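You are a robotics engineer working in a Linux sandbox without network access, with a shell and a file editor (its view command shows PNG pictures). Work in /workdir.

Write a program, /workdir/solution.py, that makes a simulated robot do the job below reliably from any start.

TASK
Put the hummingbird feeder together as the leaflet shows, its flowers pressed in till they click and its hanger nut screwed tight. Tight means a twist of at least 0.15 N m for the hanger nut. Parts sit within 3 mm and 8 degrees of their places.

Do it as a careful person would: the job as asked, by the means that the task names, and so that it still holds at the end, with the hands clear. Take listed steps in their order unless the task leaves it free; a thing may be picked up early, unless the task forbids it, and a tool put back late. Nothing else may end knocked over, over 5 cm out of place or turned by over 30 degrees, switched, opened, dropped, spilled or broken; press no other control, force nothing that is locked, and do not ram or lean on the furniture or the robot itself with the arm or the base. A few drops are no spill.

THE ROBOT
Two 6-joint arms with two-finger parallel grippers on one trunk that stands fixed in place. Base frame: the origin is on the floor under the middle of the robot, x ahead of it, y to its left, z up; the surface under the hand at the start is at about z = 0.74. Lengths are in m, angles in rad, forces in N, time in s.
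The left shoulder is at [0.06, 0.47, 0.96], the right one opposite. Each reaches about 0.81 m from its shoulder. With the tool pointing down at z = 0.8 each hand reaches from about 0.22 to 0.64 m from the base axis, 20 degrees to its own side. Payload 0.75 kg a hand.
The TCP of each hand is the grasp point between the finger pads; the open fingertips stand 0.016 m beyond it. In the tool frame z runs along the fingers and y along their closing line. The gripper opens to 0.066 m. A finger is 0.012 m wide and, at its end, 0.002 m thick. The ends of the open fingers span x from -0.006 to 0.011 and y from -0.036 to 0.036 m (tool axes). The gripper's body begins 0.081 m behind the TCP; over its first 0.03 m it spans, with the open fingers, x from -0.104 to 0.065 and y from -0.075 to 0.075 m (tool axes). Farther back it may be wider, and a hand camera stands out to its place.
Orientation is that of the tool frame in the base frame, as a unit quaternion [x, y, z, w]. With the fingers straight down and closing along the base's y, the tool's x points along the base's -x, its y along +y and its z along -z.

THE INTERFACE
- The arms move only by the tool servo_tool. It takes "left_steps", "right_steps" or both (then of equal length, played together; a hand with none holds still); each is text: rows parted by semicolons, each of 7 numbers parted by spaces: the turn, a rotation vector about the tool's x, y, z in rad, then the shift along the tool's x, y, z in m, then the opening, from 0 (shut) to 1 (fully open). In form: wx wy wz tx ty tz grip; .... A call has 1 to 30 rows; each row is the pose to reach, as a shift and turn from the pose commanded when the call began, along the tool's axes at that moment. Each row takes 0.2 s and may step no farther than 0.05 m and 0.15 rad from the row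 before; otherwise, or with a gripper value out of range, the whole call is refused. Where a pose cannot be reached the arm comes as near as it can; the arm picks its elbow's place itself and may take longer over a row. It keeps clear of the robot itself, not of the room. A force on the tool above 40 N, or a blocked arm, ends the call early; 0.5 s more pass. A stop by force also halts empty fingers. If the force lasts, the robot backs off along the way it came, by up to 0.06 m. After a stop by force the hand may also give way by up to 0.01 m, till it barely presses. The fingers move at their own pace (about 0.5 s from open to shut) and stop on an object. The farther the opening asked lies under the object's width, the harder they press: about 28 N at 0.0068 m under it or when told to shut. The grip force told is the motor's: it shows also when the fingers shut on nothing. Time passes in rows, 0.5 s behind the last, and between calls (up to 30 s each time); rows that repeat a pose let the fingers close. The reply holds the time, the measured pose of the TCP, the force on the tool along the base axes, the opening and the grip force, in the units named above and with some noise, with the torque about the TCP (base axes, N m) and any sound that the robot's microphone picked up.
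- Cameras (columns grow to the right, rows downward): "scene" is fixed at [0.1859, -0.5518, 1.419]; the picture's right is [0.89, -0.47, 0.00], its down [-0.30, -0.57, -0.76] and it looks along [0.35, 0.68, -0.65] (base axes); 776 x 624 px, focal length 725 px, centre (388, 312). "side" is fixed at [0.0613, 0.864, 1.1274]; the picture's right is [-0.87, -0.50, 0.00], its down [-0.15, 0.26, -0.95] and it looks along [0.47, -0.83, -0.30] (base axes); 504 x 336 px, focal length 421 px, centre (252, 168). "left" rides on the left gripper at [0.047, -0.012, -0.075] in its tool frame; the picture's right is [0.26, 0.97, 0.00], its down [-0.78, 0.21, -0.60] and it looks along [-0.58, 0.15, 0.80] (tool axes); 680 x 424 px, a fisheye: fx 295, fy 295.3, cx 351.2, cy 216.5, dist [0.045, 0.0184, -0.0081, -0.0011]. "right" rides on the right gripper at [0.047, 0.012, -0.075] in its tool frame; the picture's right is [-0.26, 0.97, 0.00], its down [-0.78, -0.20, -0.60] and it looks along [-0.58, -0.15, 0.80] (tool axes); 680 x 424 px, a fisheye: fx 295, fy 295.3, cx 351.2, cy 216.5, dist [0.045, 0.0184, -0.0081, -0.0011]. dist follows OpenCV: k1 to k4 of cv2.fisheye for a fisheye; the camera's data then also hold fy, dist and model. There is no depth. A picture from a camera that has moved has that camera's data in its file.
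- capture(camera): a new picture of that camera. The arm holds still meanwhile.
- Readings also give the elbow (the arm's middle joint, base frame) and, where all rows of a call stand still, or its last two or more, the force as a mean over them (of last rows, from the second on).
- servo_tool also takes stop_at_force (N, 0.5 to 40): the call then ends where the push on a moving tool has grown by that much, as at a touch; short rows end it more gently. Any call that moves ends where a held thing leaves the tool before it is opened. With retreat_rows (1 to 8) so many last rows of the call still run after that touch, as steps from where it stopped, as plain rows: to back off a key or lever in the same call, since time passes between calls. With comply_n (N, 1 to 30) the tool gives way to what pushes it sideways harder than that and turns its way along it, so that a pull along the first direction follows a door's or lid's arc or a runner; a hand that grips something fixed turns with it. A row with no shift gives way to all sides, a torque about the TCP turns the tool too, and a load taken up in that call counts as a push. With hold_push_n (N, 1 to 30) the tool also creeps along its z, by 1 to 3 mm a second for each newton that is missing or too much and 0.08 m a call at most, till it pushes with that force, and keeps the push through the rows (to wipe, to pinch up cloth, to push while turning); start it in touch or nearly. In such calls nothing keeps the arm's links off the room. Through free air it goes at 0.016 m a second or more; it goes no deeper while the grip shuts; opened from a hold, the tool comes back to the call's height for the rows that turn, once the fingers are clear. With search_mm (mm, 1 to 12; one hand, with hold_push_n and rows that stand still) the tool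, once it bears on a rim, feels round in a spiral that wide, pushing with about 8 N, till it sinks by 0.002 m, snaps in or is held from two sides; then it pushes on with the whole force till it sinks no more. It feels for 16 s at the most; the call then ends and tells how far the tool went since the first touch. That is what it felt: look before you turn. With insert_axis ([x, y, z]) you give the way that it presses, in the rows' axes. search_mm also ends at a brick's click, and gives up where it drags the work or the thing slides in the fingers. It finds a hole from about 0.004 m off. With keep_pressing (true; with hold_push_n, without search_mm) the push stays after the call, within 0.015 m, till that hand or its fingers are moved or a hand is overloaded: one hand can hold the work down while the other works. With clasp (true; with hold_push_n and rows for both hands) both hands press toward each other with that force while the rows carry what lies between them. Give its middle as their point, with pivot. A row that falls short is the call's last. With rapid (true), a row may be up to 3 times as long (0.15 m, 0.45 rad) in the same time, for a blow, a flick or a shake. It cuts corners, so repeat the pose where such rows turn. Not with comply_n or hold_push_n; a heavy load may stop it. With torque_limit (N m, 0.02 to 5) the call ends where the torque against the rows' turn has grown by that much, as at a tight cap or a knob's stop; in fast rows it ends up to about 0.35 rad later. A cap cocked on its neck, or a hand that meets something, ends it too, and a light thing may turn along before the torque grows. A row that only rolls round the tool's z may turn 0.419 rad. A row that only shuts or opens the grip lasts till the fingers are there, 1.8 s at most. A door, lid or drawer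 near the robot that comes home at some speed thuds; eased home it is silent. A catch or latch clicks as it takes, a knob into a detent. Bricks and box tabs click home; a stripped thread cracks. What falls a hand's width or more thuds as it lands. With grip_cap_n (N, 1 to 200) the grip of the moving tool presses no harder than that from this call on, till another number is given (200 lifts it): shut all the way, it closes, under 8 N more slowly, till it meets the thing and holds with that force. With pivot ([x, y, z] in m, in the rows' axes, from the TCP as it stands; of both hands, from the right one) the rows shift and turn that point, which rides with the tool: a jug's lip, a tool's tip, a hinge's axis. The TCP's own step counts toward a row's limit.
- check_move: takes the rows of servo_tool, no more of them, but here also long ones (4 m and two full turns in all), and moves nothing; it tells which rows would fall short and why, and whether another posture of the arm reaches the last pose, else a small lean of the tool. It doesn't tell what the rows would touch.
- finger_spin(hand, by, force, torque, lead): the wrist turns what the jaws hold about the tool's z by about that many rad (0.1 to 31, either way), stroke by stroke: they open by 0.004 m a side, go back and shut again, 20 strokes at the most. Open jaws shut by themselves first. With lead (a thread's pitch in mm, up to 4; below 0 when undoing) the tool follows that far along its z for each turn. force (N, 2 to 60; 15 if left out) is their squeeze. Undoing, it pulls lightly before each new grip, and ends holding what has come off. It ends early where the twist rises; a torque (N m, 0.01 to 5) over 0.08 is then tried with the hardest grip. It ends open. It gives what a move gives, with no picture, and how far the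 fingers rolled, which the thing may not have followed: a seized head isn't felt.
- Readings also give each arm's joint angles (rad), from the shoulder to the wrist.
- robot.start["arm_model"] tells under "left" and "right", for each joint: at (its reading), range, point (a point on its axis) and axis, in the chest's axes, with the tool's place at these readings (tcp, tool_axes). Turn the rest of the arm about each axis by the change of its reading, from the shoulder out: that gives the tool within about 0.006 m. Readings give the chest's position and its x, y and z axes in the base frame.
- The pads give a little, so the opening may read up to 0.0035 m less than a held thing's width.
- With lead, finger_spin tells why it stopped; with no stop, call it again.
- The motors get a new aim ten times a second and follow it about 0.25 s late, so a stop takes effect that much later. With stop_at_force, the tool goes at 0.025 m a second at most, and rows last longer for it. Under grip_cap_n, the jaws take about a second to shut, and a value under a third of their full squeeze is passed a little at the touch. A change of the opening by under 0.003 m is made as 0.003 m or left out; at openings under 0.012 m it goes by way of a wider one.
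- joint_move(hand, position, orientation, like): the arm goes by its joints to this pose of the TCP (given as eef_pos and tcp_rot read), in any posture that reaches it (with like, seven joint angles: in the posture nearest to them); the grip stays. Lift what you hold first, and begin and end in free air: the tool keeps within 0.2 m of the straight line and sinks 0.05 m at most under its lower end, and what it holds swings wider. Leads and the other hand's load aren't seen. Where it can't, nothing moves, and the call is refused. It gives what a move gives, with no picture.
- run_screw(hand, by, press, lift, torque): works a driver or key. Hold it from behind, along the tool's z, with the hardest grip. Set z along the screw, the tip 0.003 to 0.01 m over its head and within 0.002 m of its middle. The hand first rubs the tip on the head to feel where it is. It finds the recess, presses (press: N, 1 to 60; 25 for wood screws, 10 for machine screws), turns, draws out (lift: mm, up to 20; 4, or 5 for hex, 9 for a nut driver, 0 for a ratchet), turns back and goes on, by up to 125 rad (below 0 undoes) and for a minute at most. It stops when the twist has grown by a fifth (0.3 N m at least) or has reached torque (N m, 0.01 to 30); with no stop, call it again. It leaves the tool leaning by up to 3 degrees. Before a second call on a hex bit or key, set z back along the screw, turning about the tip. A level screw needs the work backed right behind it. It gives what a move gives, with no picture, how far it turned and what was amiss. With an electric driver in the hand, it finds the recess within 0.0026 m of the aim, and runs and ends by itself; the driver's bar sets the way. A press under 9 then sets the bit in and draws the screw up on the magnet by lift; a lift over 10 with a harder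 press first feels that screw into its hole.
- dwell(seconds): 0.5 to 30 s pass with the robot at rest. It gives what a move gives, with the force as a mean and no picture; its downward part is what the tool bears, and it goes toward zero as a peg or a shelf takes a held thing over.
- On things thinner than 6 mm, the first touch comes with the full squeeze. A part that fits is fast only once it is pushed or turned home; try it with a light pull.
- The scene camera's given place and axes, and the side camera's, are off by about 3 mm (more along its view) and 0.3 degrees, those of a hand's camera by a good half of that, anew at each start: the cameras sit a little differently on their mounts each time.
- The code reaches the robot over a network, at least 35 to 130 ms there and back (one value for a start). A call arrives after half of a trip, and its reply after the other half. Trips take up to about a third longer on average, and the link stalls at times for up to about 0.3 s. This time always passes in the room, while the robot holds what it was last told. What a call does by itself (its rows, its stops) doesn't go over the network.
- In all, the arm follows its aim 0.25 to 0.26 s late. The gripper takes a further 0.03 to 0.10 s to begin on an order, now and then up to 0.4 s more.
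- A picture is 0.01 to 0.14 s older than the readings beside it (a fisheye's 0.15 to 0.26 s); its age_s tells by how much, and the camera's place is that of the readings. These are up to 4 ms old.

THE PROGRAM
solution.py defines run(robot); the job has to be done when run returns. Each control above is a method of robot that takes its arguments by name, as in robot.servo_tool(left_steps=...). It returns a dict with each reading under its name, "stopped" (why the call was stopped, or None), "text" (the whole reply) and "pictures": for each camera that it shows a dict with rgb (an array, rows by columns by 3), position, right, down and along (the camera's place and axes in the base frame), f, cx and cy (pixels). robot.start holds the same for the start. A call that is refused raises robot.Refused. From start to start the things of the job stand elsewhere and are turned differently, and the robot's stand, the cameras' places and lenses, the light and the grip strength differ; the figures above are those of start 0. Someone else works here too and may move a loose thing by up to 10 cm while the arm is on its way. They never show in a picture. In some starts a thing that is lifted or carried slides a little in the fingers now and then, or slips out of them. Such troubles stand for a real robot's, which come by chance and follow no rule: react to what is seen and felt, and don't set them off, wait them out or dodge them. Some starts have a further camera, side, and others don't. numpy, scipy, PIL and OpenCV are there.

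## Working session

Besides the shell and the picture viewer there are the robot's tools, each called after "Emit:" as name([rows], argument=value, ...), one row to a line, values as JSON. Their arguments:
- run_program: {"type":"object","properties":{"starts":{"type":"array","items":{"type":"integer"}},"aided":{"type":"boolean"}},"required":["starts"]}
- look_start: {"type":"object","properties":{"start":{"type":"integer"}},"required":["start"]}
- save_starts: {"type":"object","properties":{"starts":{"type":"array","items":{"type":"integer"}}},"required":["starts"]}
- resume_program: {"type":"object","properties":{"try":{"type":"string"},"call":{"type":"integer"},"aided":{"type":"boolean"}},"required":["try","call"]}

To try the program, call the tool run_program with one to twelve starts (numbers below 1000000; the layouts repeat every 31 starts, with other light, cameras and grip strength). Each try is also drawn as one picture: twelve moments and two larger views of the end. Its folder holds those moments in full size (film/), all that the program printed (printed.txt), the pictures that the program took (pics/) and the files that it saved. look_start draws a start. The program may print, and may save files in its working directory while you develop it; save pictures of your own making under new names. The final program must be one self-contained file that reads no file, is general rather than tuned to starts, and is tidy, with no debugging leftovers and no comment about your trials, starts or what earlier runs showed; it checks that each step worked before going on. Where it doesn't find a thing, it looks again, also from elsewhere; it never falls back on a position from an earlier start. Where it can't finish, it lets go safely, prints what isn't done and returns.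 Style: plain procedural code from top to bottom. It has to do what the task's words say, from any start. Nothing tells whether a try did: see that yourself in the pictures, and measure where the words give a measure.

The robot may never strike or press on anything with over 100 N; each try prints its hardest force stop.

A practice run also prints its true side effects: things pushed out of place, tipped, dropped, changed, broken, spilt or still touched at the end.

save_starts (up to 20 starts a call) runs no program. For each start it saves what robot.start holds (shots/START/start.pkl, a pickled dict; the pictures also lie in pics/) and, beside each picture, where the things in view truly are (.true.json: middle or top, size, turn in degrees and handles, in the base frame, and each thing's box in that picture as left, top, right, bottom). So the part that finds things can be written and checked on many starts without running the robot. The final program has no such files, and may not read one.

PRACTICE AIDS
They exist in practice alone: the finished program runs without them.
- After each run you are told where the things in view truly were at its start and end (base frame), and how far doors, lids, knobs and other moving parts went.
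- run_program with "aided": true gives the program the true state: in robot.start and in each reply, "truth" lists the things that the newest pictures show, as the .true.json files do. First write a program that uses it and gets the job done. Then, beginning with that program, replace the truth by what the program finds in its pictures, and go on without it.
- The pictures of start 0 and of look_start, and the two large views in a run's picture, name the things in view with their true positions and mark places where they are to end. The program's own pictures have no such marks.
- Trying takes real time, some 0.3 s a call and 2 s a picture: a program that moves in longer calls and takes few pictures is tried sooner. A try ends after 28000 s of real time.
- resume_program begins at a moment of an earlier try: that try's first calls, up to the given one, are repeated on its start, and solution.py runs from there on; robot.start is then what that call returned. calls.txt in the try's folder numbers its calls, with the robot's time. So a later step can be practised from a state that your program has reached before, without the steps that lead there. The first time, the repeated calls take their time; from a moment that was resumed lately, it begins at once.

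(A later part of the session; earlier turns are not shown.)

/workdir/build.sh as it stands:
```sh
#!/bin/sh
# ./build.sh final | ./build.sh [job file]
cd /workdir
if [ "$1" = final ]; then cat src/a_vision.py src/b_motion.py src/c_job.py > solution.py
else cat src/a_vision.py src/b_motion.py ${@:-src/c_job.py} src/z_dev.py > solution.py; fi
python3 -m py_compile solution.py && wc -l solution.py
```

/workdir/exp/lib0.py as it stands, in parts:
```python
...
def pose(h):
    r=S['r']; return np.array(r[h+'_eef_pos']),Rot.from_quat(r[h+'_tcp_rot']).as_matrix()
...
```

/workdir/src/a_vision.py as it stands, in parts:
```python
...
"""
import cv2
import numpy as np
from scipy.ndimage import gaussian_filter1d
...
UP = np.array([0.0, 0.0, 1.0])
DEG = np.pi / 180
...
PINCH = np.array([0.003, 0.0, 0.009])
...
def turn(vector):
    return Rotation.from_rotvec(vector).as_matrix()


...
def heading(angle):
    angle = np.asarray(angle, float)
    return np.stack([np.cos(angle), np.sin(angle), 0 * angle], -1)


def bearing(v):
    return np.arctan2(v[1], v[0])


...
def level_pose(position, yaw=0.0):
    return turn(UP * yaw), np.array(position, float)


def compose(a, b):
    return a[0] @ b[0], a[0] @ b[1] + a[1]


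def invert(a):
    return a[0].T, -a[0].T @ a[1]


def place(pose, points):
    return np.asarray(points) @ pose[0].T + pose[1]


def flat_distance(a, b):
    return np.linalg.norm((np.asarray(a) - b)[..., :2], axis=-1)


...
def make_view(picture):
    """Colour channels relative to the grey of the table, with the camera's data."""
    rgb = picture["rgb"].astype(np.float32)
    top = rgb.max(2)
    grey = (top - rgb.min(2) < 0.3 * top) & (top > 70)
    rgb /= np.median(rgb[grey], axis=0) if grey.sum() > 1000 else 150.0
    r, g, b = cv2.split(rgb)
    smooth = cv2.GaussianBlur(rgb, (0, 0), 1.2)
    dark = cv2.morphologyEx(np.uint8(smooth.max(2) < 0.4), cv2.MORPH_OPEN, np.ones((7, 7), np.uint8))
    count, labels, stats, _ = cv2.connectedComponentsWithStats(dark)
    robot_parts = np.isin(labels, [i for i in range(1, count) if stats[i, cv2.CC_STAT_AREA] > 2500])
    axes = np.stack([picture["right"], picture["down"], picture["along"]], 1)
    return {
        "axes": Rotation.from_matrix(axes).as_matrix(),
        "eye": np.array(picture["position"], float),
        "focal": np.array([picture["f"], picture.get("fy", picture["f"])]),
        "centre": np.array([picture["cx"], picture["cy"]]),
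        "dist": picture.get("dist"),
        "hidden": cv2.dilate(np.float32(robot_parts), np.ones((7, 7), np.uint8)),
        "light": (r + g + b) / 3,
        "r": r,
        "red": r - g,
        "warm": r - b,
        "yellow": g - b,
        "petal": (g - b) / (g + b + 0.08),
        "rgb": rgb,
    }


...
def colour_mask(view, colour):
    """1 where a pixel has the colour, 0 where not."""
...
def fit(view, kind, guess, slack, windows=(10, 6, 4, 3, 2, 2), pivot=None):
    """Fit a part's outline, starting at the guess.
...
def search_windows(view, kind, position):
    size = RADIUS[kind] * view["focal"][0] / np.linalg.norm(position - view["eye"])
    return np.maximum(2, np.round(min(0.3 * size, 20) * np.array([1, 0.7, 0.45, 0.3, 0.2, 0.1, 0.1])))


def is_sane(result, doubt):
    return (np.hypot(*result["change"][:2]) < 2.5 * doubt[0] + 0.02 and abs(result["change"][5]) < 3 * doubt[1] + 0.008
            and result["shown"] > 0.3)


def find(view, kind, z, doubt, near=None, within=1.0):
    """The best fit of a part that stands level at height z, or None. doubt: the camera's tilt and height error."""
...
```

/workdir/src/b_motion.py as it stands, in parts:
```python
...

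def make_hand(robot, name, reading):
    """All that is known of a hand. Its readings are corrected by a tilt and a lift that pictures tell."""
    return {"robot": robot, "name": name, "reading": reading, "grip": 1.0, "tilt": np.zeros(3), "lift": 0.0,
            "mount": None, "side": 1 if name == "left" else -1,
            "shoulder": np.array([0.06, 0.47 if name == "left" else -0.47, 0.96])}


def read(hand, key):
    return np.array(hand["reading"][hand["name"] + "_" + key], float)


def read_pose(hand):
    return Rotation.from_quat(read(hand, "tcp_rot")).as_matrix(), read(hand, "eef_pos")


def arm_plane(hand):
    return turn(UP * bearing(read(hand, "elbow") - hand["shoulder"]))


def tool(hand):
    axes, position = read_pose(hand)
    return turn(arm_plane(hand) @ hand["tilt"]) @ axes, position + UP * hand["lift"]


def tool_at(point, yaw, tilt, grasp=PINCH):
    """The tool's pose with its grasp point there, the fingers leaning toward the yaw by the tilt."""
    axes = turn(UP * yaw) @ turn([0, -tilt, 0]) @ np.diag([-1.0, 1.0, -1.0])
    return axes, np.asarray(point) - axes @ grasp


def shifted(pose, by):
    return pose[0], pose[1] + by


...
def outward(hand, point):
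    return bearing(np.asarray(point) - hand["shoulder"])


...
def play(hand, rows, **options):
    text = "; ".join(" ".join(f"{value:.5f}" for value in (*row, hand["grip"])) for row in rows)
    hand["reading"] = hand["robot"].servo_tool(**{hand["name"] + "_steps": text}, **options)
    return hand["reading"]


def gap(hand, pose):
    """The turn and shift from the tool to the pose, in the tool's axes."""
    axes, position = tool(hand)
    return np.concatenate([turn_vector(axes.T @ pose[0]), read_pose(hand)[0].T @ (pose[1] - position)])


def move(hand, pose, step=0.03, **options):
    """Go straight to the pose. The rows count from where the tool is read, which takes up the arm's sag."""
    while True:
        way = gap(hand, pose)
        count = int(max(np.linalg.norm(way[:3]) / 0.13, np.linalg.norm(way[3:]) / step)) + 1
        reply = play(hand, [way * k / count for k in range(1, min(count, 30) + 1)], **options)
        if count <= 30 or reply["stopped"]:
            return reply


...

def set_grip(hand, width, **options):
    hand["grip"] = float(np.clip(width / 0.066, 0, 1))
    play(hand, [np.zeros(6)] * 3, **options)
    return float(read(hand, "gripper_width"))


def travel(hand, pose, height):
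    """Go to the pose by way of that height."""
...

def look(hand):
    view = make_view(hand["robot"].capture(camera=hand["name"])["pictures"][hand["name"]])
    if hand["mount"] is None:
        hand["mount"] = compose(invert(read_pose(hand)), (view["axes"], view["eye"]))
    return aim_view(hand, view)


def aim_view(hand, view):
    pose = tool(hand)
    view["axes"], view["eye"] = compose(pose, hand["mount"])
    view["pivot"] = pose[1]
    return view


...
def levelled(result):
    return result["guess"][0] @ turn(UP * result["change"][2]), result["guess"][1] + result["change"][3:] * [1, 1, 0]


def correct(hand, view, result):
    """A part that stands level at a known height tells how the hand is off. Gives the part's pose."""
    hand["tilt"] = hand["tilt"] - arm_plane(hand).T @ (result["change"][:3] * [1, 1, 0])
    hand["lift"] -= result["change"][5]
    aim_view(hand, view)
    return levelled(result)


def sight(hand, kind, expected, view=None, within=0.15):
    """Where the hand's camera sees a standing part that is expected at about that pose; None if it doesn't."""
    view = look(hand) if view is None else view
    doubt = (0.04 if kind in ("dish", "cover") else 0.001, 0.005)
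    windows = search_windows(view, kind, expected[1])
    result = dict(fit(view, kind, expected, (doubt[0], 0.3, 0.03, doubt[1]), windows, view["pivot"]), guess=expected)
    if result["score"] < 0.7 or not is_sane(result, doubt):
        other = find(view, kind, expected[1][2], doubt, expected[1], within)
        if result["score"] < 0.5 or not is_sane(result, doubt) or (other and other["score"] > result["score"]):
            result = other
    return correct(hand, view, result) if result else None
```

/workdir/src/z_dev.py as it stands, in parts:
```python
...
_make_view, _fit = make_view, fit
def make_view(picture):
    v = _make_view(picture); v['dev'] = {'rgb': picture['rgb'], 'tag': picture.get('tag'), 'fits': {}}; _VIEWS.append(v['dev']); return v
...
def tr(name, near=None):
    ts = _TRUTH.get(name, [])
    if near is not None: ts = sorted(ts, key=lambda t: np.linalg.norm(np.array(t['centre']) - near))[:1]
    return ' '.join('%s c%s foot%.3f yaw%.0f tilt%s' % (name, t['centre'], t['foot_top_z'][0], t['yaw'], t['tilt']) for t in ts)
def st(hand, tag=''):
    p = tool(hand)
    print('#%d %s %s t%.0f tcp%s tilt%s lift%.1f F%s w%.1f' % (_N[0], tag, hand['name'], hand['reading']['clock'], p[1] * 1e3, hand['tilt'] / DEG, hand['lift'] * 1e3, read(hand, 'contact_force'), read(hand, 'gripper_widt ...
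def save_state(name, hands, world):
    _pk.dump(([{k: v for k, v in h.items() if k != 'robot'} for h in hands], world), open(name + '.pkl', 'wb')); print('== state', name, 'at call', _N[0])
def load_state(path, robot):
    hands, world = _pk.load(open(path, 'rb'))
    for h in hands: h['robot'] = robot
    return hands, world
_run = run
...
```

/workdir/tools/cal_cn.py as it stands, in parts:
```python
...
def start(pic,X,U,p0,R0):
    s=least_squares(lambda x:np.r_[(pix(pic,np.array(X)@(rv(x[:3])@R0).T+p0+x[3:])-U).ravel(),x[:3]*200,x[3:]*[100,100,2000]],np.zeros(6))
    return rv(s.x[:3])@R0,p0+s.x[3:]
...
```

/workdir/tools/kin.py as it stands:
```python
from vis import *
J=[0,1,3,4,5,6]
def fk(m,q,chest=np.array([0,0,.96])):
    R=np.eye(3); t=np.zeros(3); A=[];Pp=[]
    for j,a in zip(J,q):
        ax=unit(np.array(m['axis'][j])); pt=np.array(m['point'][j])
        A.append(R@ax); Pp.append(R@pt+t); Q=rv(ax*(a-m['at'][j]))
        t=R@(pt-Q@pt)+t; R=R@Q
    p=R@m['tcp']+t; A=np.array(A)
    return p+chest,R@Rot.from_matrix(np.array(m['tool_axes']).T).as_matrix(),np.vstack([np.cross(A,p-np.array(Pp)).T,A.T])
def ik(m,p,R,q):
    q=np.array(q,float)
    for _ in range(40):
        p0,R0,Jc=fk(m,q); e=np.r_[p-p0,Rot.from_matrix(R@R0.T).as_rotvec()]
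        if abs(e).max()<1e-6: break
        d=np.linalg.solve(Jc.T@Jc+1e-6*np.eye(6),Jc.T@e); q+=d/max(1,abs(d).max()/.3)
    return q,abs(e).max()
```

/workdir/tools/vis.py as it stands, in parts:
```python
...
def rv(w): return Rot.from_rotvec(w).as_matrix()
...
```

View /workdir/view/g.png

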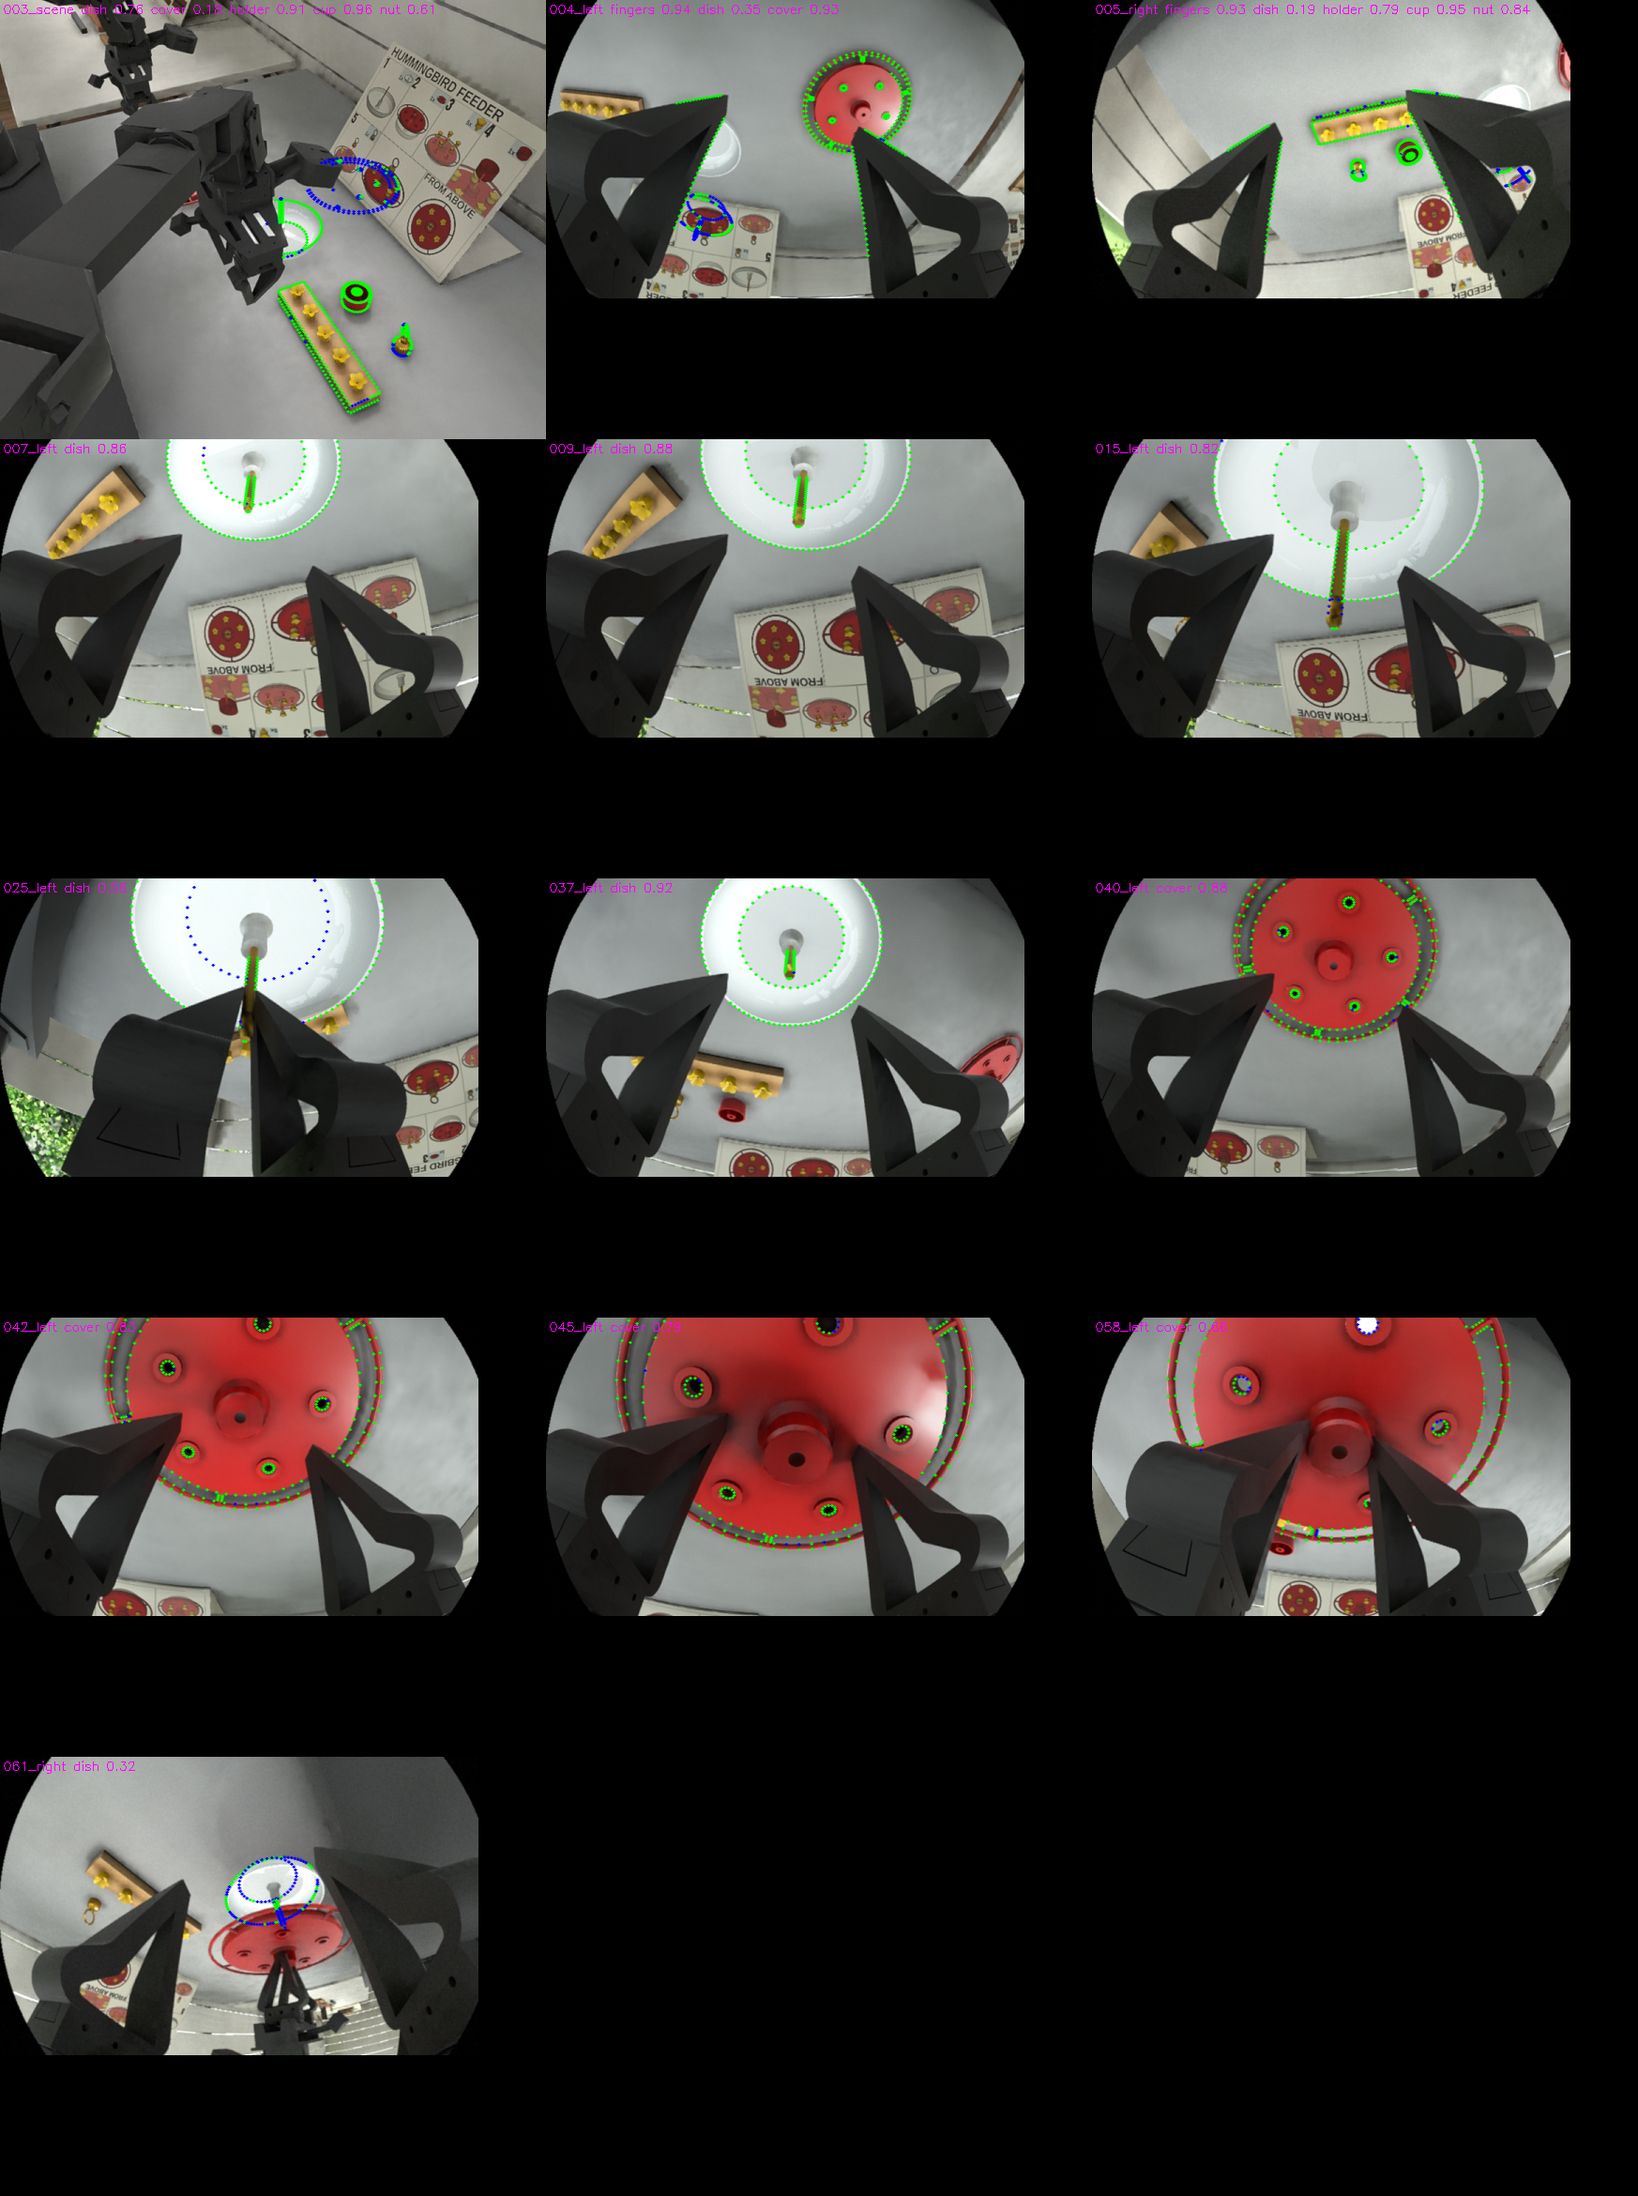

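```bash
cd /workdir && cat > tools/lag.py <<'E'
import sys,glob; sys.path.insert(0,'/workdir/tools')
from kin import *
np.set_printoptions(precision=0,suppress=True,linewidth=200,formatter={'float':lambda x:'%5.0f'%x})
run=glob.glob('/workdir/runs/%s*'%sys.argv[1])[0]; h=sys.argv[2]
L=pickle.load(open(run+'/log.pkl','rb')); d=L[0][2]; m=d['arm_model'][h]
pc=np.array(d[h+'_eef_pos']); Rc=np.diag([-1.,1,-1]); q=np.array(d[h+'_joint angles'])[J]; ql=ik(m,pc,Rc,q)[0]; qm0=q
for i,(k,a,d) in enumerate(L):
    if k!='servo_tool' or h+'_steps' not in a: continue
    r=np.array(a[h+'_steps'].split(';')[-1].split(),float)
    pc=pc+Rc@r[3:6]; Rc=Rc@rv(r[:3])
    q=np.array(d[h+'_joint angles'])[J]; p=np.array(d[h+'_eef_pos']); R=Rot.from_quat(d[h+'_tcp_rot']).as_matrix()
    qc,e=ik(m,pc,Rc,q); qm,_=ik(m,p,R,q)
    print('%3d dcmd'%i,(qc-ql)*1e3,'dq',(qm-qm0)*1e3,'lag',(qc-qm)*1e3,'mm',(pc-p)*1e3); ql=qc; qm0=qm
E
python3 tools/lag.py 005 left
```

```text
  1 dcmd [ -200  -333   420     4  -109  -195] dq [ -201  -325   414     8  -112  -192] lag [    1   -23    28    -3   -27     1] mm [   -2     2     0]
  6 dcmd [  -88   740  -798    60  -242  -757] dq [  -82   725  -779    56  -240  -751] lag [   -5    -7    10     1   -29    -4] mm [    5     0     3]
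  8 dcmd [   -0    48    55    19  -113   -10] dq [   -0    47    38    19  -108   -13] lag [   -5    -7    27     0   -34    -1] mm [    2     3    -3]
 10 dcmd [    2    37    80     7  -100    -5] dq [   -0    30    94     1  -109    -2] lag [   -4     0    12     6   -25    -3] mm [    2     1    -3]
 11 dcmd [    2     2    -6     5     5    -3] dq [   -0     7    -1     6    11     0] lag [   -2    -4     8     5   -32    -6] mm [    4    -2     2]
 12 dcmd [    2    -5    -4    -1    -7    -3] dq [   -1    -0    -2     5    -9    -8] lag [    1    -9     6    -0   -30    -1] mm [    4    -3     6]
 13 dcmd [    3    -5    -2    -6     2     6] dq [    1     1    -5    -8    -2     5] lag [    2   -15     9     2   -26    -0] mm [    3    -4     8]
 14 dcmd [    1    -5     3     3     4     0] dq [   -0    -0     1     3    -1    -4] lag [    4   -20    10     2   -20     4] mm [    1    -4    10]
 16 dcmd [    0   -14    -4    -4    22     6] dq [    2     2    -5    -4    33     6] lag [    2   -35    12     2   -32     4] mm [    5    -5    19]
 17 dcmd [   -1   -16     2    -0   -11    -0] dq [   -0   -20     2     5   -17    -2] lag [    2   -31    11    -4   -26     6] mm [    4    -3    16]
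 18 dcmd [   -1     6    -3    -5     7     2] dq [    0    -0     0    -8    -1     2] lag [    1   -25     8    -1   -19     6] mm [    3    -3    14]
 19 dcmd [   -1     6    -3     2     7     0] dq [    1     1    -8    -1    22     3] lag [   -1   -20    13     2   -33     3] mm [    5    -2    10]
 20 dcmd [   -2     5     4     4   -14    -3] dq [   -0    -0    -0     4   -11    -1] lag [   -3   -15    18     2   -37     1] mm [    4    -1     5]
 21 dcmd [   -2     5     5    -0    -3    -2] dq [   -0     0     4     0   -13    -1] lag [   -4   -10    19     2   -28     0] mm [    2     1     1]
 22 dcmd [    0    -0     0    -0    -0     0] dq [   -1    -1     3     1    -0    -3] lag [   -4    -9    16     0   -28     4] mm [    3     1     2]
 23 dcmd [   -0   -65   -52    -7   116    12] dq [    0   -33   -46    -7   115     6] lag [   -4   -40     9     0   -26     9] mm [    7    -2    23]
 24 dcmd [  532  -154   245  -161  -127   405] dq [  527  -178   262  -155  -130   402] lag [    1   -16    -8    -7   -23    12] mm [    3    -7    14]
 26 dcmd [   -1    85    -9    36   -39   -22] dq [   -0    65    -8    29   -36   -11] lag [    1     4    -8     0   -26     1] mm [    2    -7     2]
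 27 dcmd [   -0    18     4     6    -5   -10] dq [    0    20    -3     6    -2   -13] lag [    0     2    -1    -0   -30     3] mm [    2    -5     1]
 28 dcmd [   -1    17    16    -1   -32     4] dq [   -0    15     8     2   -33    -1] lag [   -0     3     8    -3   -29     8] mm [    2    -2    -3]
 29 dcmd [   -0     0    -0     0     0    -0] dq [   -0     1     4    -3    -5     0] lag [   -0     2     4     0   -24     8] mm [    1    -3    -1]
 30 dcmd [   -1   -72   -32     4   114    -1] dq [    1   -42   -26     2   112     2] lag [   -1   -27    -2     3   -22     5] mm [    3    -7    17]
 31 dcmd [  -41   229  -534   110   572   779] dq [  -37   209  -545   107   571   777] lag [   -6    -7    10     6   -21     8] mm [    3    -2     1]
 32 dcmd [   -3    24     9     0    -2     5] dq [   -4    29    -8     7    11     5] lag [   -5   -12    27    -1   -35     8] mm [    4    -1    -2]
 33 dcmd [    1    -6    19    -7   -14     0] dq [    0     2    20    -7   -21    -1] lag [   -4   -19    26    -1   -28     9] mm [    3    -0     3]
 34 dcmd [    0    -9     1    -0     6     1] dq [   -1     1     2     1     9     2] lag [   -4   -29    25    -2   -32     9] mm [    4    -2     9]
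 35 dcmd [    1   -10    -0    -1    -4    -1] dq [    1     1    -4    -5     5     3] lag [   -3   -39    29     2   -40     5] mm [    3    -4    14]
 36 dcmd [    0   -10     4     4    -9    -4] dq [   -0    -9     3     2   -17    -1] lag [   -3   -41    29     4   -32     1] mm [    2    -2    15]
 38 dcmd [ -898  -674  1182     5  -441 -1191] dq [ -894  -701  1188     7  -437 -1179] lag [   -7   -13    23     2   -35   -11] mm [    1     2    -1]
 39 dcmd [   -9     9    54     0  -108   -21] dq [   -6    -0    54     1  -103   -21] lag [   -9    -4    24     2   -41   -10] mm [    1     3    -4]
 41 dcmd [   18   181    -3   -10  -181    18] dq [   10   162    13   -12  -190    13] lag [   -2    15     8     4   -32    -4] mm [    1     0    -7]
 43 dcmd [   17   103   -11    -8   -76    19] dq [   13    99    -1    -3   -80     5] lag [    2    19    -2    -0   -28     9] mm [    3    -1    -7]
 44 dcmd [    4     2    -6    -5     3    14] dq [    2     6   -11    -3     9    12] lag [    4    15     3    -2   -34    11] mm [    2    -2    -6]
 46 dcmd [   -2   -19     6    -5     7    -1] dq [    1    -1    -0    -3     3     1] lag [    1    -4     9    -4   -30     9] mm [    3    -0    -0]
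 47 dcmd [   -3   -18     6    -2     5    -2] dq [    0   -14     4    -2     0     2] lag [   -2    -8    10    -4   -25     5] mm [    2     1     1]
 48 dcmd [   -3    -4     1     0     5    -4] dq [    0    -4     0    -3     6     1] lag [   -5    -8    11    -1   -26     1] mm [    3     2     1]
 49 dcmd [    0    -0     0    -0     0     0] dq [   -0    -1     2    -3    -0     0] lag [   -5    -7     9     2   -26     0] mm [    3     1     1]
 50 dcmd [   -0  -255   -80   -12   336    18] dq [   -1  -243   -77   -11   334    12] lag [   -4   -19     6     2   -25     7] mm [    4     0     6]
 51 dcmd [  898   687 -1186   -36   468  1179] dq [  891   678 -1193   -31   473  1171] lag [    3   -11    13    -4   -29    15] mm [    1    -4     2]
 52 dcmd [    5    29   -31    32    29     3] dq [    3    26   -26    25    22    10] lag [    5    -8     8     3   -22     9] mm [   -2    -5     2]
 53 dcmd [    2     2    -3     6     6    -6] dq [    5     7   -14     5    16     1] lag [    2   -13    18     4   -32     1] mm [   -1    -4     2]
 54 dcmd [   -3    -5    10     2    -9    -7] dq [    0     6    -1     6    -9    -4] lag [   -1   -24    29    -0   -32    -2] mm [    1    -2     5]
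 55 dcmd [   -3   -11    11    -5    -0    -3] dq [    0     0     3     0     2    -6] lag [   -4   -35    37    -5   -34     1] mm [    4    -0     9]
 56 dcmd [   -3   -11     8    -5    -2     3] dq [   -0    -0     3    -8     5     0] lag [   -7   -46    42    -2   -41     5] mm [    5    -1    14]
 57 dcmd [   -3   -11     6     3    -7     3] dq [   -3    -7     8     1    -9    -1] lag [   -6   -50    40    -0   -38     9] mm [    4    -1    17]
```

```bash
cd /workdir && cut -c1-110 runs/005_start0/calls.txt | sed -n '1,14p;36,42p'; python3 - <<'E'
import pickle
L=pickle.load(open('/workdir/runs/005_start0/log.pkl','rb'))
print(L[36][2]['text'][:1500]); print(L[36][2].keys())
E
```

```text
1 1.6 s servo_tool
2 3.0 s servo_tool
3 3.0 s capture
4 4.2 s capture
5 4.8 s capture
6 7.6 s servo_tool
7 7.7 s capture
8 8.8 s servo_tool
9 8.8 s capture
10 10.5 s servo_tool
11 11.3 s servo_tool
12 12.2 s servo_tool
13 12.9 s servo_tool
14 13.7 s servo_tool
36 37.9 s servo_tool
37 38.0 s capture
38 41.6 s servo_tool
39 42.6 s servo_tool
40 42.6 s capture
41 43.9 s servo_tool
42 44.0 s capture
clock: 37.9
left_eef_pos: [0.2943, -0.0512, 0.8747]
left_tcp_rot: [-0.002, 0.999, -0.011, -0.031]
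left_contact_force: [5.7, -14.0, -1.0]
left_torque: [0.07, -0.04, 0.02]
left_gripper_width: 0.0659
left_gripper_force: 0.0
left_joint angles: [1.126, 0.911, 0.0, 0.737, 0.066, 1.501, 1.124]
left_elbow: [0.1781, 0.223, 1.0971]
right_eef_pos: [0.3324, -0.1896, 1.0007]
right_tcp_rot: [-0.002, 1.0, 0.002, -0.001]
right_contact_force: [-0.6, -1.0, -0.8]
right_torque: [0.05, 0.03, 0.03]
right_gripper_width: 0.0659
right_gripper_force: 0.0
right_joint angles: [0.798, 0.12, 0.0, 1.62, 0.003, 1.4, 0.792]
right_elbow: [0.1261, -0.402, 1.2509]
left joints allow a turn about the tool's z of: [4.189, -1.92]
chest position: [-0.0002, 0.0002, 0.9602]
chest axes: [[1.0, 0.0, 0.0], [0.0, 1.0, 0.0], [0.0, 0.0, 1.0]]
dict_keys(['stopped', 'text', 'clock', 'left_eef_pos', 'left_tcp_rot', 'left_contact_force', 'left_torque', 'left_gripper_width', 'left_gripper_force', 'left_joint angles', 'left_elbow', 'right_eef_pos', 'right_tcp_rot', 'right_contact_force', 'right_torque', 'right_gripper_width', 'right_gripper_force', 'right_joint angles', 'right_elbow', "left joints allow a turn about the tool's z of", 'chest position', 'chest axes', 'truth', 'pics'])
```

```bash
cd /workdir && python3 - <<'E'
s=open('src/b_motion.py').read()
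a=s.index('def move(hand'); b=s.index('def set_grip')
s=s[:a]+'''def move(hand, pose, step=0.03, rest=0, **options):
    """Go straight to the pose. The rows count from where the tool is read, which takes up the arm's sag."""
    while True:
        way = gap(hand, pose)
        count = int(max(np.linalg.norm(way[:3]) / 0.13, np.linalg.norm(way[3:]) / step)) + 1
        reply = play(hand, [way * min(k / count, 1) for k in range(1, min(count + rest, 30) + 1)], **options)
        if count <= 30 or reply["stopped"]:
            return reply


def settle(hand, pose, sideways=0.001, height=0.0015, tries=6, point=PINCH, **options):
    """Bring a point of the tool to its place in that pose, in steps that make up for the joints' friction.

    The shoulder has the most friction, so the tool comes from above and a slight overshoot is left as it is.
    """
    for _ in range(tries):
        error = place(pose, point) - place(tool(hand), point)
        if flat_distance(error, 0.0) < sideways and abs(error[2]) < height and np.linalg.norm(gap(hand, pose)[:3]) < 0.02:
            break
        spare = error[2] if 0 < error[2] < height else max(0.25 * min(error[2], 0.0), -0.003)
        if move(hand, shifted(pose, -UP * spare), 0.01, 1, **options)["stopped"]:
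            return False
    return True


'''+s[b:]
s=s.replace('''def look(hand):
    view''','''def look(hand):
    time.sleep(0.4)
    view''')
a=s.index('def correct(hand')
s=s[:a]+'''def correct(hand, view, result):
    """A big part that stands level at a known height tells how the hand is off. Gives the part's pose."""
    hand["tilt"] = hand["tilt"] - arm_plane(hand).T @ (result["change"][:3] * [1, 1, 0])
    hand["lift"] -= result["change"][5]
    aim_view(hand, view)
    return shifted(levelled(result), -UP * result["change"][5])


def sight(hand, kind, expected, view=None, within=0.15):
    """Where the hand's camera sees a standing part that is expected at about that pose; None if it doesn't."""
    view = look(hand) if view is None else view
    big = kind in ("dish", "cover")
    doubt = (0.04 if big else 0.001, 0.004)
    windows = search_windows(view, kind, expected[1])
    result = dict(fit(view, kind, expected, (doubt[0], 0.3, 0.03, doubt[1]), windows, view["pivot"]), guess=expected)
    if result["score"] < 0.7 or not is_sane(result, doubt):
        other = find(view, kind, expected[1][2], doubt, expected[1], within)
        if result["score"] < 0.5 or not is_sane(result, doubt) or (other and other["score"] > result["score"]):
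            result = other
    if not result:
        return None
    return correct(hand, view, result) if big else levelled(result)


def without(view, colour):
    """The view with everything of that colour taken as hidden."""
    return dict(view, hidden=np.maximum(view["hidden"], cv2.dilate(colour_mask(view, colour), np.ones((3, 3)))))
'''
s=s.replace('result["change"][3:] * [1, 1, 0]\n\n\ndef correct','result["change"][3:]\n\n\ndef correct')
open('src/b_motion.py','w').write(s)
s=open('src/a_vision.py').read()
s=s.replace('import cv2\n','import time\n\nimport cv2\n')
open('src/a_vision.py','w').write(s)
E
grep -n "def levelled" -A2 src/b_motion.py
cat > exp/e4.py <<'E'
def run(robot):
    hands, world = load_state('/workdir/runs/005_start0/s1.pkl', robot); left, right = hands
    right["lift"] = 0.0
    def at(p): return axes, p - axes @ PINCH
    dish = sight(left, "dish", world["dish"]); print('dish', dish[1] * 1e3, tr('feeder dish')); st(left)
    over = read_pose(left); cal = left["tilt"].copy(), left["lift"]; over_axes = tool(left)[0]
    cover = world["cover"]
    axes = tool_at(cover[1], outward(left, cover[1]), 0.0)[0]
    travel(left, at(cover[1] + UP * 0.114), 0.88)
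    yaw = outward(right, dish[1]) + 0.25
    travel(right, tool_at(dish[1] - heading(yaw) * 0.2 + UP * 0.18, yaw, 0.3), 0.95); st(right, 'watch')
    rdish = sight(right, "dish", dish); print('dish by right', rdish[1] * 1e3); st(right)
    cover = sight(left, "cover", cover); print('cover', cover[1] * 1e3, tr('feeder cover')); st(left)
    settle(left, at(cover[1] + UP * 0.05), 0.002, 0.005)
    cover = sight(left, "cover", cover); print('cover', cover[1] * 1e3, tr('feeder cover')); st(left)
    settle(left, at(cover[1] + UP * 0.024), 0.001, 0.0015); st(left, 'at boss')
    cover = sight(left, "cover", cover); print('cover', cover[1] * 1e3, tr('feeder cover')); st(left)
    set_grip(left, 0.0); st(left, 'shut')
    held = compose(invert(tool(left)), cover)
    move(left, shifted(tool(left), UP * 0.125), 0.015); st(left, 'lifted')
    left["tilt"], left["lift"] = cal
    move(left, tool_at(dish[1] + UP * 0.149, 0.0, 0.0), 0.02)
    v = look(left); r = fit(v, "cover", compose(tool(left), held), (0.1, 0.1, 0.005, 0.005)); print('held cover', r['pose'][1] * 1e3, r['change'] * [57, 57, 57, 1e3, 1e3, 1e3], r['score'], tr('feeder cover'))
    held = compose(invert(tool(left)), r['pose'])
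    yaw = bearing(r['pose'][0][:, 0])
    def cov(p): return compose(level_pose(p, yaw), invert(held))
    def watch(tag):
        v = look(right)
        d = sight(right, "dish", rdish, without(v, "red")); aim_view(right, v)
        c = compose(tool(left), held)
        r = fit(v, "cover", shifted(c, rdish[1] - dish[1]), (0.1, 0.1, 0.005, 0.005), (16, 10, 6, 4, 3, 2, 2))
        print(tag, 'dish moved', (d[1] - rdish[1]) * 1e3, 'rel right', (r['pose'][1] - d[1]) * 1e3, 'rel first', (r['pose'][1] - rdish[1]) * 1e3, 'rel left', (c[1] - dish[1]) * 1e3, 'tilt', r['pose'][0][:2, 2] / DEG, c[0][:2, 2] / DEG, '%.2f' % r['score'])
        print('     ', tr('feeder cover'), tr('feeder dish'))
    settle(left, cov(dish[1] + UP * 0.102), 0.0007, 0.002, 8, held[1]); st(left, 'hover'); watch('hover')
    world.update(dish=dish, rdish=rdish, held=held, yaw=yaw); save_state('s2', hands, world)
    for off in (0.006, 0.003, 0.0):
        o = heading(0.4) * off
        settle(left, cov(dish[1] + o + UP * 0.100), 0.0007, 0.003, 8, held[1]); watch('off %.0f' % (off * 1e3))
        move(left, cov(dish[1] + o + UP * 0.07), 0.004, 1, stop_at_force=6); st(left, 'pushed'); watch('after')
        if compose(tool(left), held)[1][2] < 0.74 + 0.078: break
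        move(left, cov(dish[1] + o + UP * 0.115), 0.01)
    move(left, cov(dish[1] + o + UP * 0.015), 0.005, 1, stop_at_force=6); st(left, 'pushed'); watch('down')
    set_grip(left, 0.066); move(left, shifted(tool(left), UP * 0.09), 0.015)
    v = look(left); r = fit(v, "cover", level_pose(dish[1] + UP * 0.026, yaw), (0.1, 0.1, 0.005, 0.005)); print('cover', r['pose'][1] * 1e3, r['change'] * [57, 57, 57, 1e3, 1e3, 1e3], r['score'], tr('feeder cover'), tr('feeder dish'))
    save_state('s3', hands, world)
E
./build.sh exp/e4.py
```

```text
141:def levelled(result):
142-    return result["guess"][0] @ turn(UP * result["change"][2]), result["guess"][1] + result["change"][3:]
143-
662 solution.py
```

Emit:
resume_program(try="005_start0", call=37, aided=true)

```text
start 0: the program ran to its end; ended at 74 s after 27 calls; force stops 0; side effects: hb cover is still touched; picture: runs/006_start0/film.png
truly, at the start (base frame, m): feeder dish middle [0.535, 0.095, 0.789], turned -121.0 degrees; feeder cover middle [0.42, 0.371, 0.755], turned -109.0 degrees; ant moat cup middle [0.571, -0.108, 0.754], turned -122.0 degrees; flower port middle [0.483, -0.061, 0.761], turned -92.0 degrees; flower port middle [0.481, -0.108, 0.761], turned -92.0 degrees; flower port middle [0.479, -0.155, 0.761], turned -92.0 degrees; flower port middle [0.477, -0.202, 0.761], turned -92.0 degrees; flower port middle [0.475, -0.249, 0.761], turned -92.0 degrees; hanger nut middle [0.583, -0.219, 0.766], turned -119.0 degrees; flower holder middle [0.479, -0.155, 0.749], turned -92.0 degrees
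truly, at the end (base frame, m): feeder dish middle [0.286, -0.058, 0.789], turned -132.0 degrees; feeder cover middle [0.286, -0.058, 0.857], turned -92.0 degrees; ant moat cup middle [0.571, -0.108, 0.754], turned -122.0 degrees; flower port middle [0.483, -0.061, 0.761], turned -92.0 degrees; flower port middle [0.481, -0.108, 0.761], turned -92.0 degrees; flower port middle [0.479, -0.155, 0.761], turned -92.0 degrees; flower port middle [0.477, -0.202, 0.761], turned -92.0 degrees; flower port middle [0.475, -0.249, 0.761], turned -92.0 degrees; hanger nut middle [0.583, -0.219, 0.766], turned -119.0 degrees; flower holder middle [0.479, -0.155, 0.749], turned -92.0 degrees
dish [287.2 -54.2 740. ] feeder dish c[0.286, -0.058, 0.789] foot0.740 yaw-132 tilt0
#1  left t38 tcp[294.3 -51.2 873.8] tilt[ 3.4 -0.6  0. ] lift-0.9 F[  5.7 -14.   -1. ] w65.9
#5 watch right t47 tcp[ 237.7 -247.7  932.6] tilt[-0. -0.  0.] lift0.0 F[0.2 1.2 2.7] w65.9
dish by right [281.2 -57.8 740. ]
#6  right t47 tcp[ 237.7 -247.7  934.2] tilt[0.4 0.4 0. ] lift1.6 F[0.2 1.2 2.7] w65.9
cover [420.8 371.2 740. ] feeder cover c[0.42, 0.371, 0.755] foot0.740 yaw-109 tilt0
#7  left t43 tcp[412.9 377.6 868.3] tilt[ 2.7 -0.5  0. ] lift0.3 F[ 3.9 -1.8  0.2] w65.9
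cover [420.4 371.9 740. ] feeder cover c[0.42, 0.371, 0.755] foot0.740 yaw-109 tilt0
#10  left t51 tcp[422.1 371.2 798.7] tilt[ 2.2 -0.4  0. ] lift-1.0 F[-4.7  1.9  2.3] w65.9
#13 at boss left t55 tcp[423.5 371.1 773.3] tilt[ 2.2 -0.4  0. ] lift-1.0 F[-2.  -0.1  2.6] w65.9
cover [420.5 372.3 740. ] feeder cover c[0.42, 0.371, 0.755] foot0.740 yaw-109 tilt0
#14  left t55 tcp[423.5 371.1 773.8] tilt[ 2.  -0.6  0. ] lift-0.5 F[-2.  -0.1  2.6] w65.9
#15 shut left t57 tcp[424.5 371.1 774.1] tilt[ 2.  -0.6  0. ] lift-0.5 F[-1.   0.7  3.8] w30.4
#16 lifted left t59 tcp[418.9 371.8 887.2] tilt[ 2.  -0.6  0. ] lift-0.5 F[ 1.2  0.3 -5.8] w30.4
held cover [294.2 -53.7 863.7] [ 0.1 -0.7 -0.1  0.1  0.1  0.2] 0.6469760900140648 feeder cover c[0.292, -0.058, 0.879] foot0.855 yaw-92 tilt4
#26 hover left t73 tcp[291.2 -54.1 876.1] tilt[ 3.4 -0.6  0. ] lift-0.9 F[  4.9 -10.8  -3. ] w30.4
Traceback (most recent call last):
  File "solution.py", line 659, in run
    try: _run(_Proxy(robot))
         ~~~~^^^^^^^^^^^^^^^
  File "solution.py", line 599, in run
    settle(left, cov(dish[1] + UP * 0.102), 0.0007, 0.002, 8, held[1]); st(left, 'hover'); watch('hover')
                                                                                           ~~~~~^^^^^^^^^
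  File "solution.py", line 597, in watch
    print(tag, 'dish moved', (d[1] - rdish[1]) * 1e3, 'rel right', (r['pose'][1] - d[1]) * 1e3, 'rel first', (r['pose'][1] - rdish[1]) * 1e3, 'rel left', (c[1] - dish[1]) * 1e3, 'tilt', r['pose'][0][:2, 2] / DEG, c[0][:2, 2] / DEG, '%.2f' % r['score'])
                              ~^^^
TypeError: 'NoneType' object is not subscriptable
```

```bash
cd /workdir && python3 tools/ov.py 006 view/g.png 2 3 200,110,520,330 6 27
```

```text
(no output)
```

View /workdir/view/g.png

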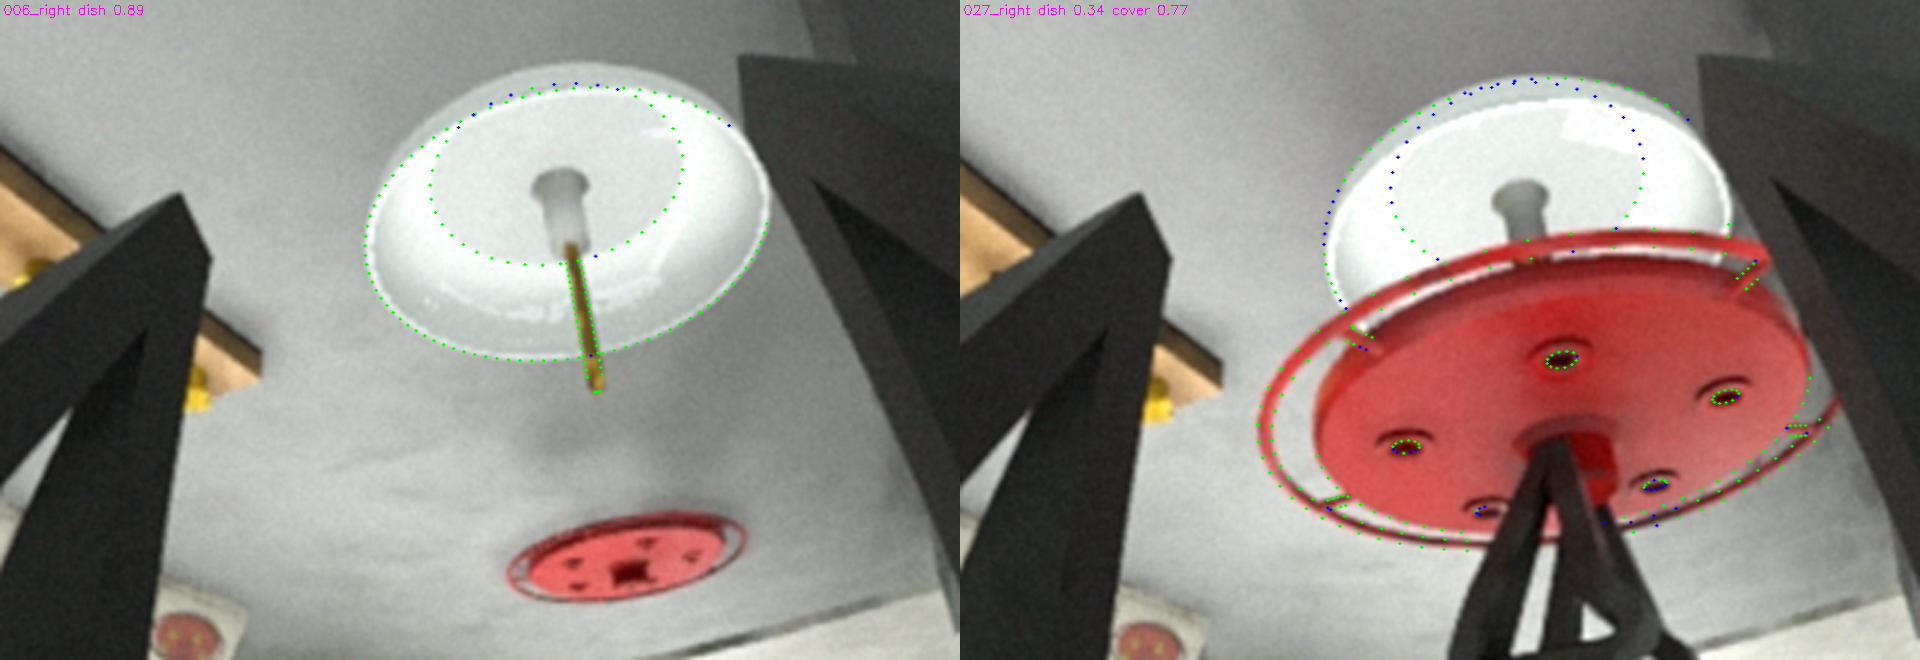

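```bash
cd /workdir && python3 - <<'E'
s=open('src/b_motion.py').read()
a=s.index('def make_hand'); b=s.index('def tool_at')
s=s[:a]+'''def make_hand(robot, name):
    """All that is known of a hand. Its read pose is corrected by a tilt and a lift that pictures tell."""
    hand = {"robot": robot, "name": name, "side": 1 if name == "left" else -1, "grip": 1.0, "tilt": np.zeros(3), "lift": 0.0}
    hand["shoulder"] = np.array(robot.start["chest position"]) + [0.06, 0.47 * hand["side"], 0.0]
    note(hand, robot.start)
    hand["given mount"] = hand["mount"] = compose(invert(hand["pose"]), camera_pose(robot.start["pictures"][name]))
    return hand


def read(hand, key):
    return np.array(hand["reading"][hand["name"] + "_" + key], float)


def note(hand, reading):
    hand["reading"] = reading
    hand["pose"] = Rotation.from_quat(read(hand, "tcp_rot")).as_matrix(), read(hand, "eef_pos")
    return reading


def arm_plane(hand):
    return turn(UP * bearing(read(hand, "elbow") - hand["shoulder"]))


def tool(hand):
    return turn(arm_plane(hand) @ hand["tilt"]) @ hand["pose"][0], hand["pose"][1] + UP * hand["lift"]


'''+s[b:]
s=s.replace('''    hand["reading"] = hand["robot"].servo_tool(**{hand["name"] + "_steps": text}, **options)
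    return hand["reading"]''','''    return note(hand, hand["robot"].servo_tool(**{hand["name"] + "_steps": text}, **options))''')
s=s.replace('read_pose(hand)[0].T @','hand["pose"][0].T @')
s=s.replace('''    if hand["mount"] is None:
        hand["mount"] = compose(invert(read_pose(hand)), (view["axes"], view["eye"]))
''','''    hand["pose"] = compose((view["axes"], view["eye"]), invert(hand["given mount"]))
''')
s=s.replace('''def sight(hand, kind, expected, view=None, within=0.15):''','''def sight(hand, kind, expected, view=None, within=0.15, doubt=None):''').replace('''    doubt = (0.04 if big else 0.001, 0.004)''','''    doubt = doubt or (0.04 if big else 0.001, 0.004)''')
open('src/b_motion.py','w').write(s)
s=open('src/a_vision.py').read()
s=s.replace('''    axes = np.stack([picture["right"], picture["down"], picture["along"]], 1)
    return {
        "axes": Rotation.from_matrix(axes).as_matrix(),
        "eye": np.array(picture["position"], float),
''','''    axes, eye = camera_pose(picture)
    return {
        "axes": axes,
        "eye": eye,
''').replace('def make_view(','''def camera_pose(picture):
    axes = np.stack([picture["right"], picture["down"], picture["along"]], 1)
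    return Rotation.from_matrix(axes).as_matrix(), np.array(picture["position"], float)


def make_view(''')
open('src/a_vision.py','w').write(s)
s=open('src/z_dev.py').read()
s=s.replace("    for h in hands: h['robot'] = robot\n","""    d = _pk.load(open('/workdir/shots/%d/start.pkl' % world.get('start', 0), 'rb'))
    for h in hands:
        h['robot'] = robot
        if 'given mount' not in h:
            note(h, d); h['given mount'] = compose(invert(h['pose']), camera_pose(d['pictures'][h['name']]))
        if 'left_eef_pos' in robot.start: note(h, robot.start)
        else: note(h, h['reading'])
""")
open('src/z_dev.py','w').write(s)
s=open('exp/e4.py').read()
s=s.replace('over = read_pose(left); ','').replace('without(v, "red"))','without(v, "red"), doubt=(0.001, 0.0005)) or rdish').replace('''move(left, tool_at(dish[1] + UP * 0.149, 0.0, 0.0), 0.02)''','''move(left, tool_at(dish[1] + UP * 0.17, 0.0, 0.0), 0.02)''').replace("    settle(left, cov(dish[1] + UP * 0.102)","    watch('high')\n    settle(left, cov(dish[1] + UP * 0.102)")
s=s.replace('''v = look(right)
        d = sight''','''v = look(right); t0 = right["tilt"], right["lift"]
        d = sight''').replace("aim_view(right, v)\n","aim_view(right, v)\n        print('  dish score %.2f' % v['dev']['fits']['dish']['score'], end=' ')\n")
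open('exp/e4.py','w').write(s)
E
./build.sh exp/e4.py
```

```text
676 solution.py
```

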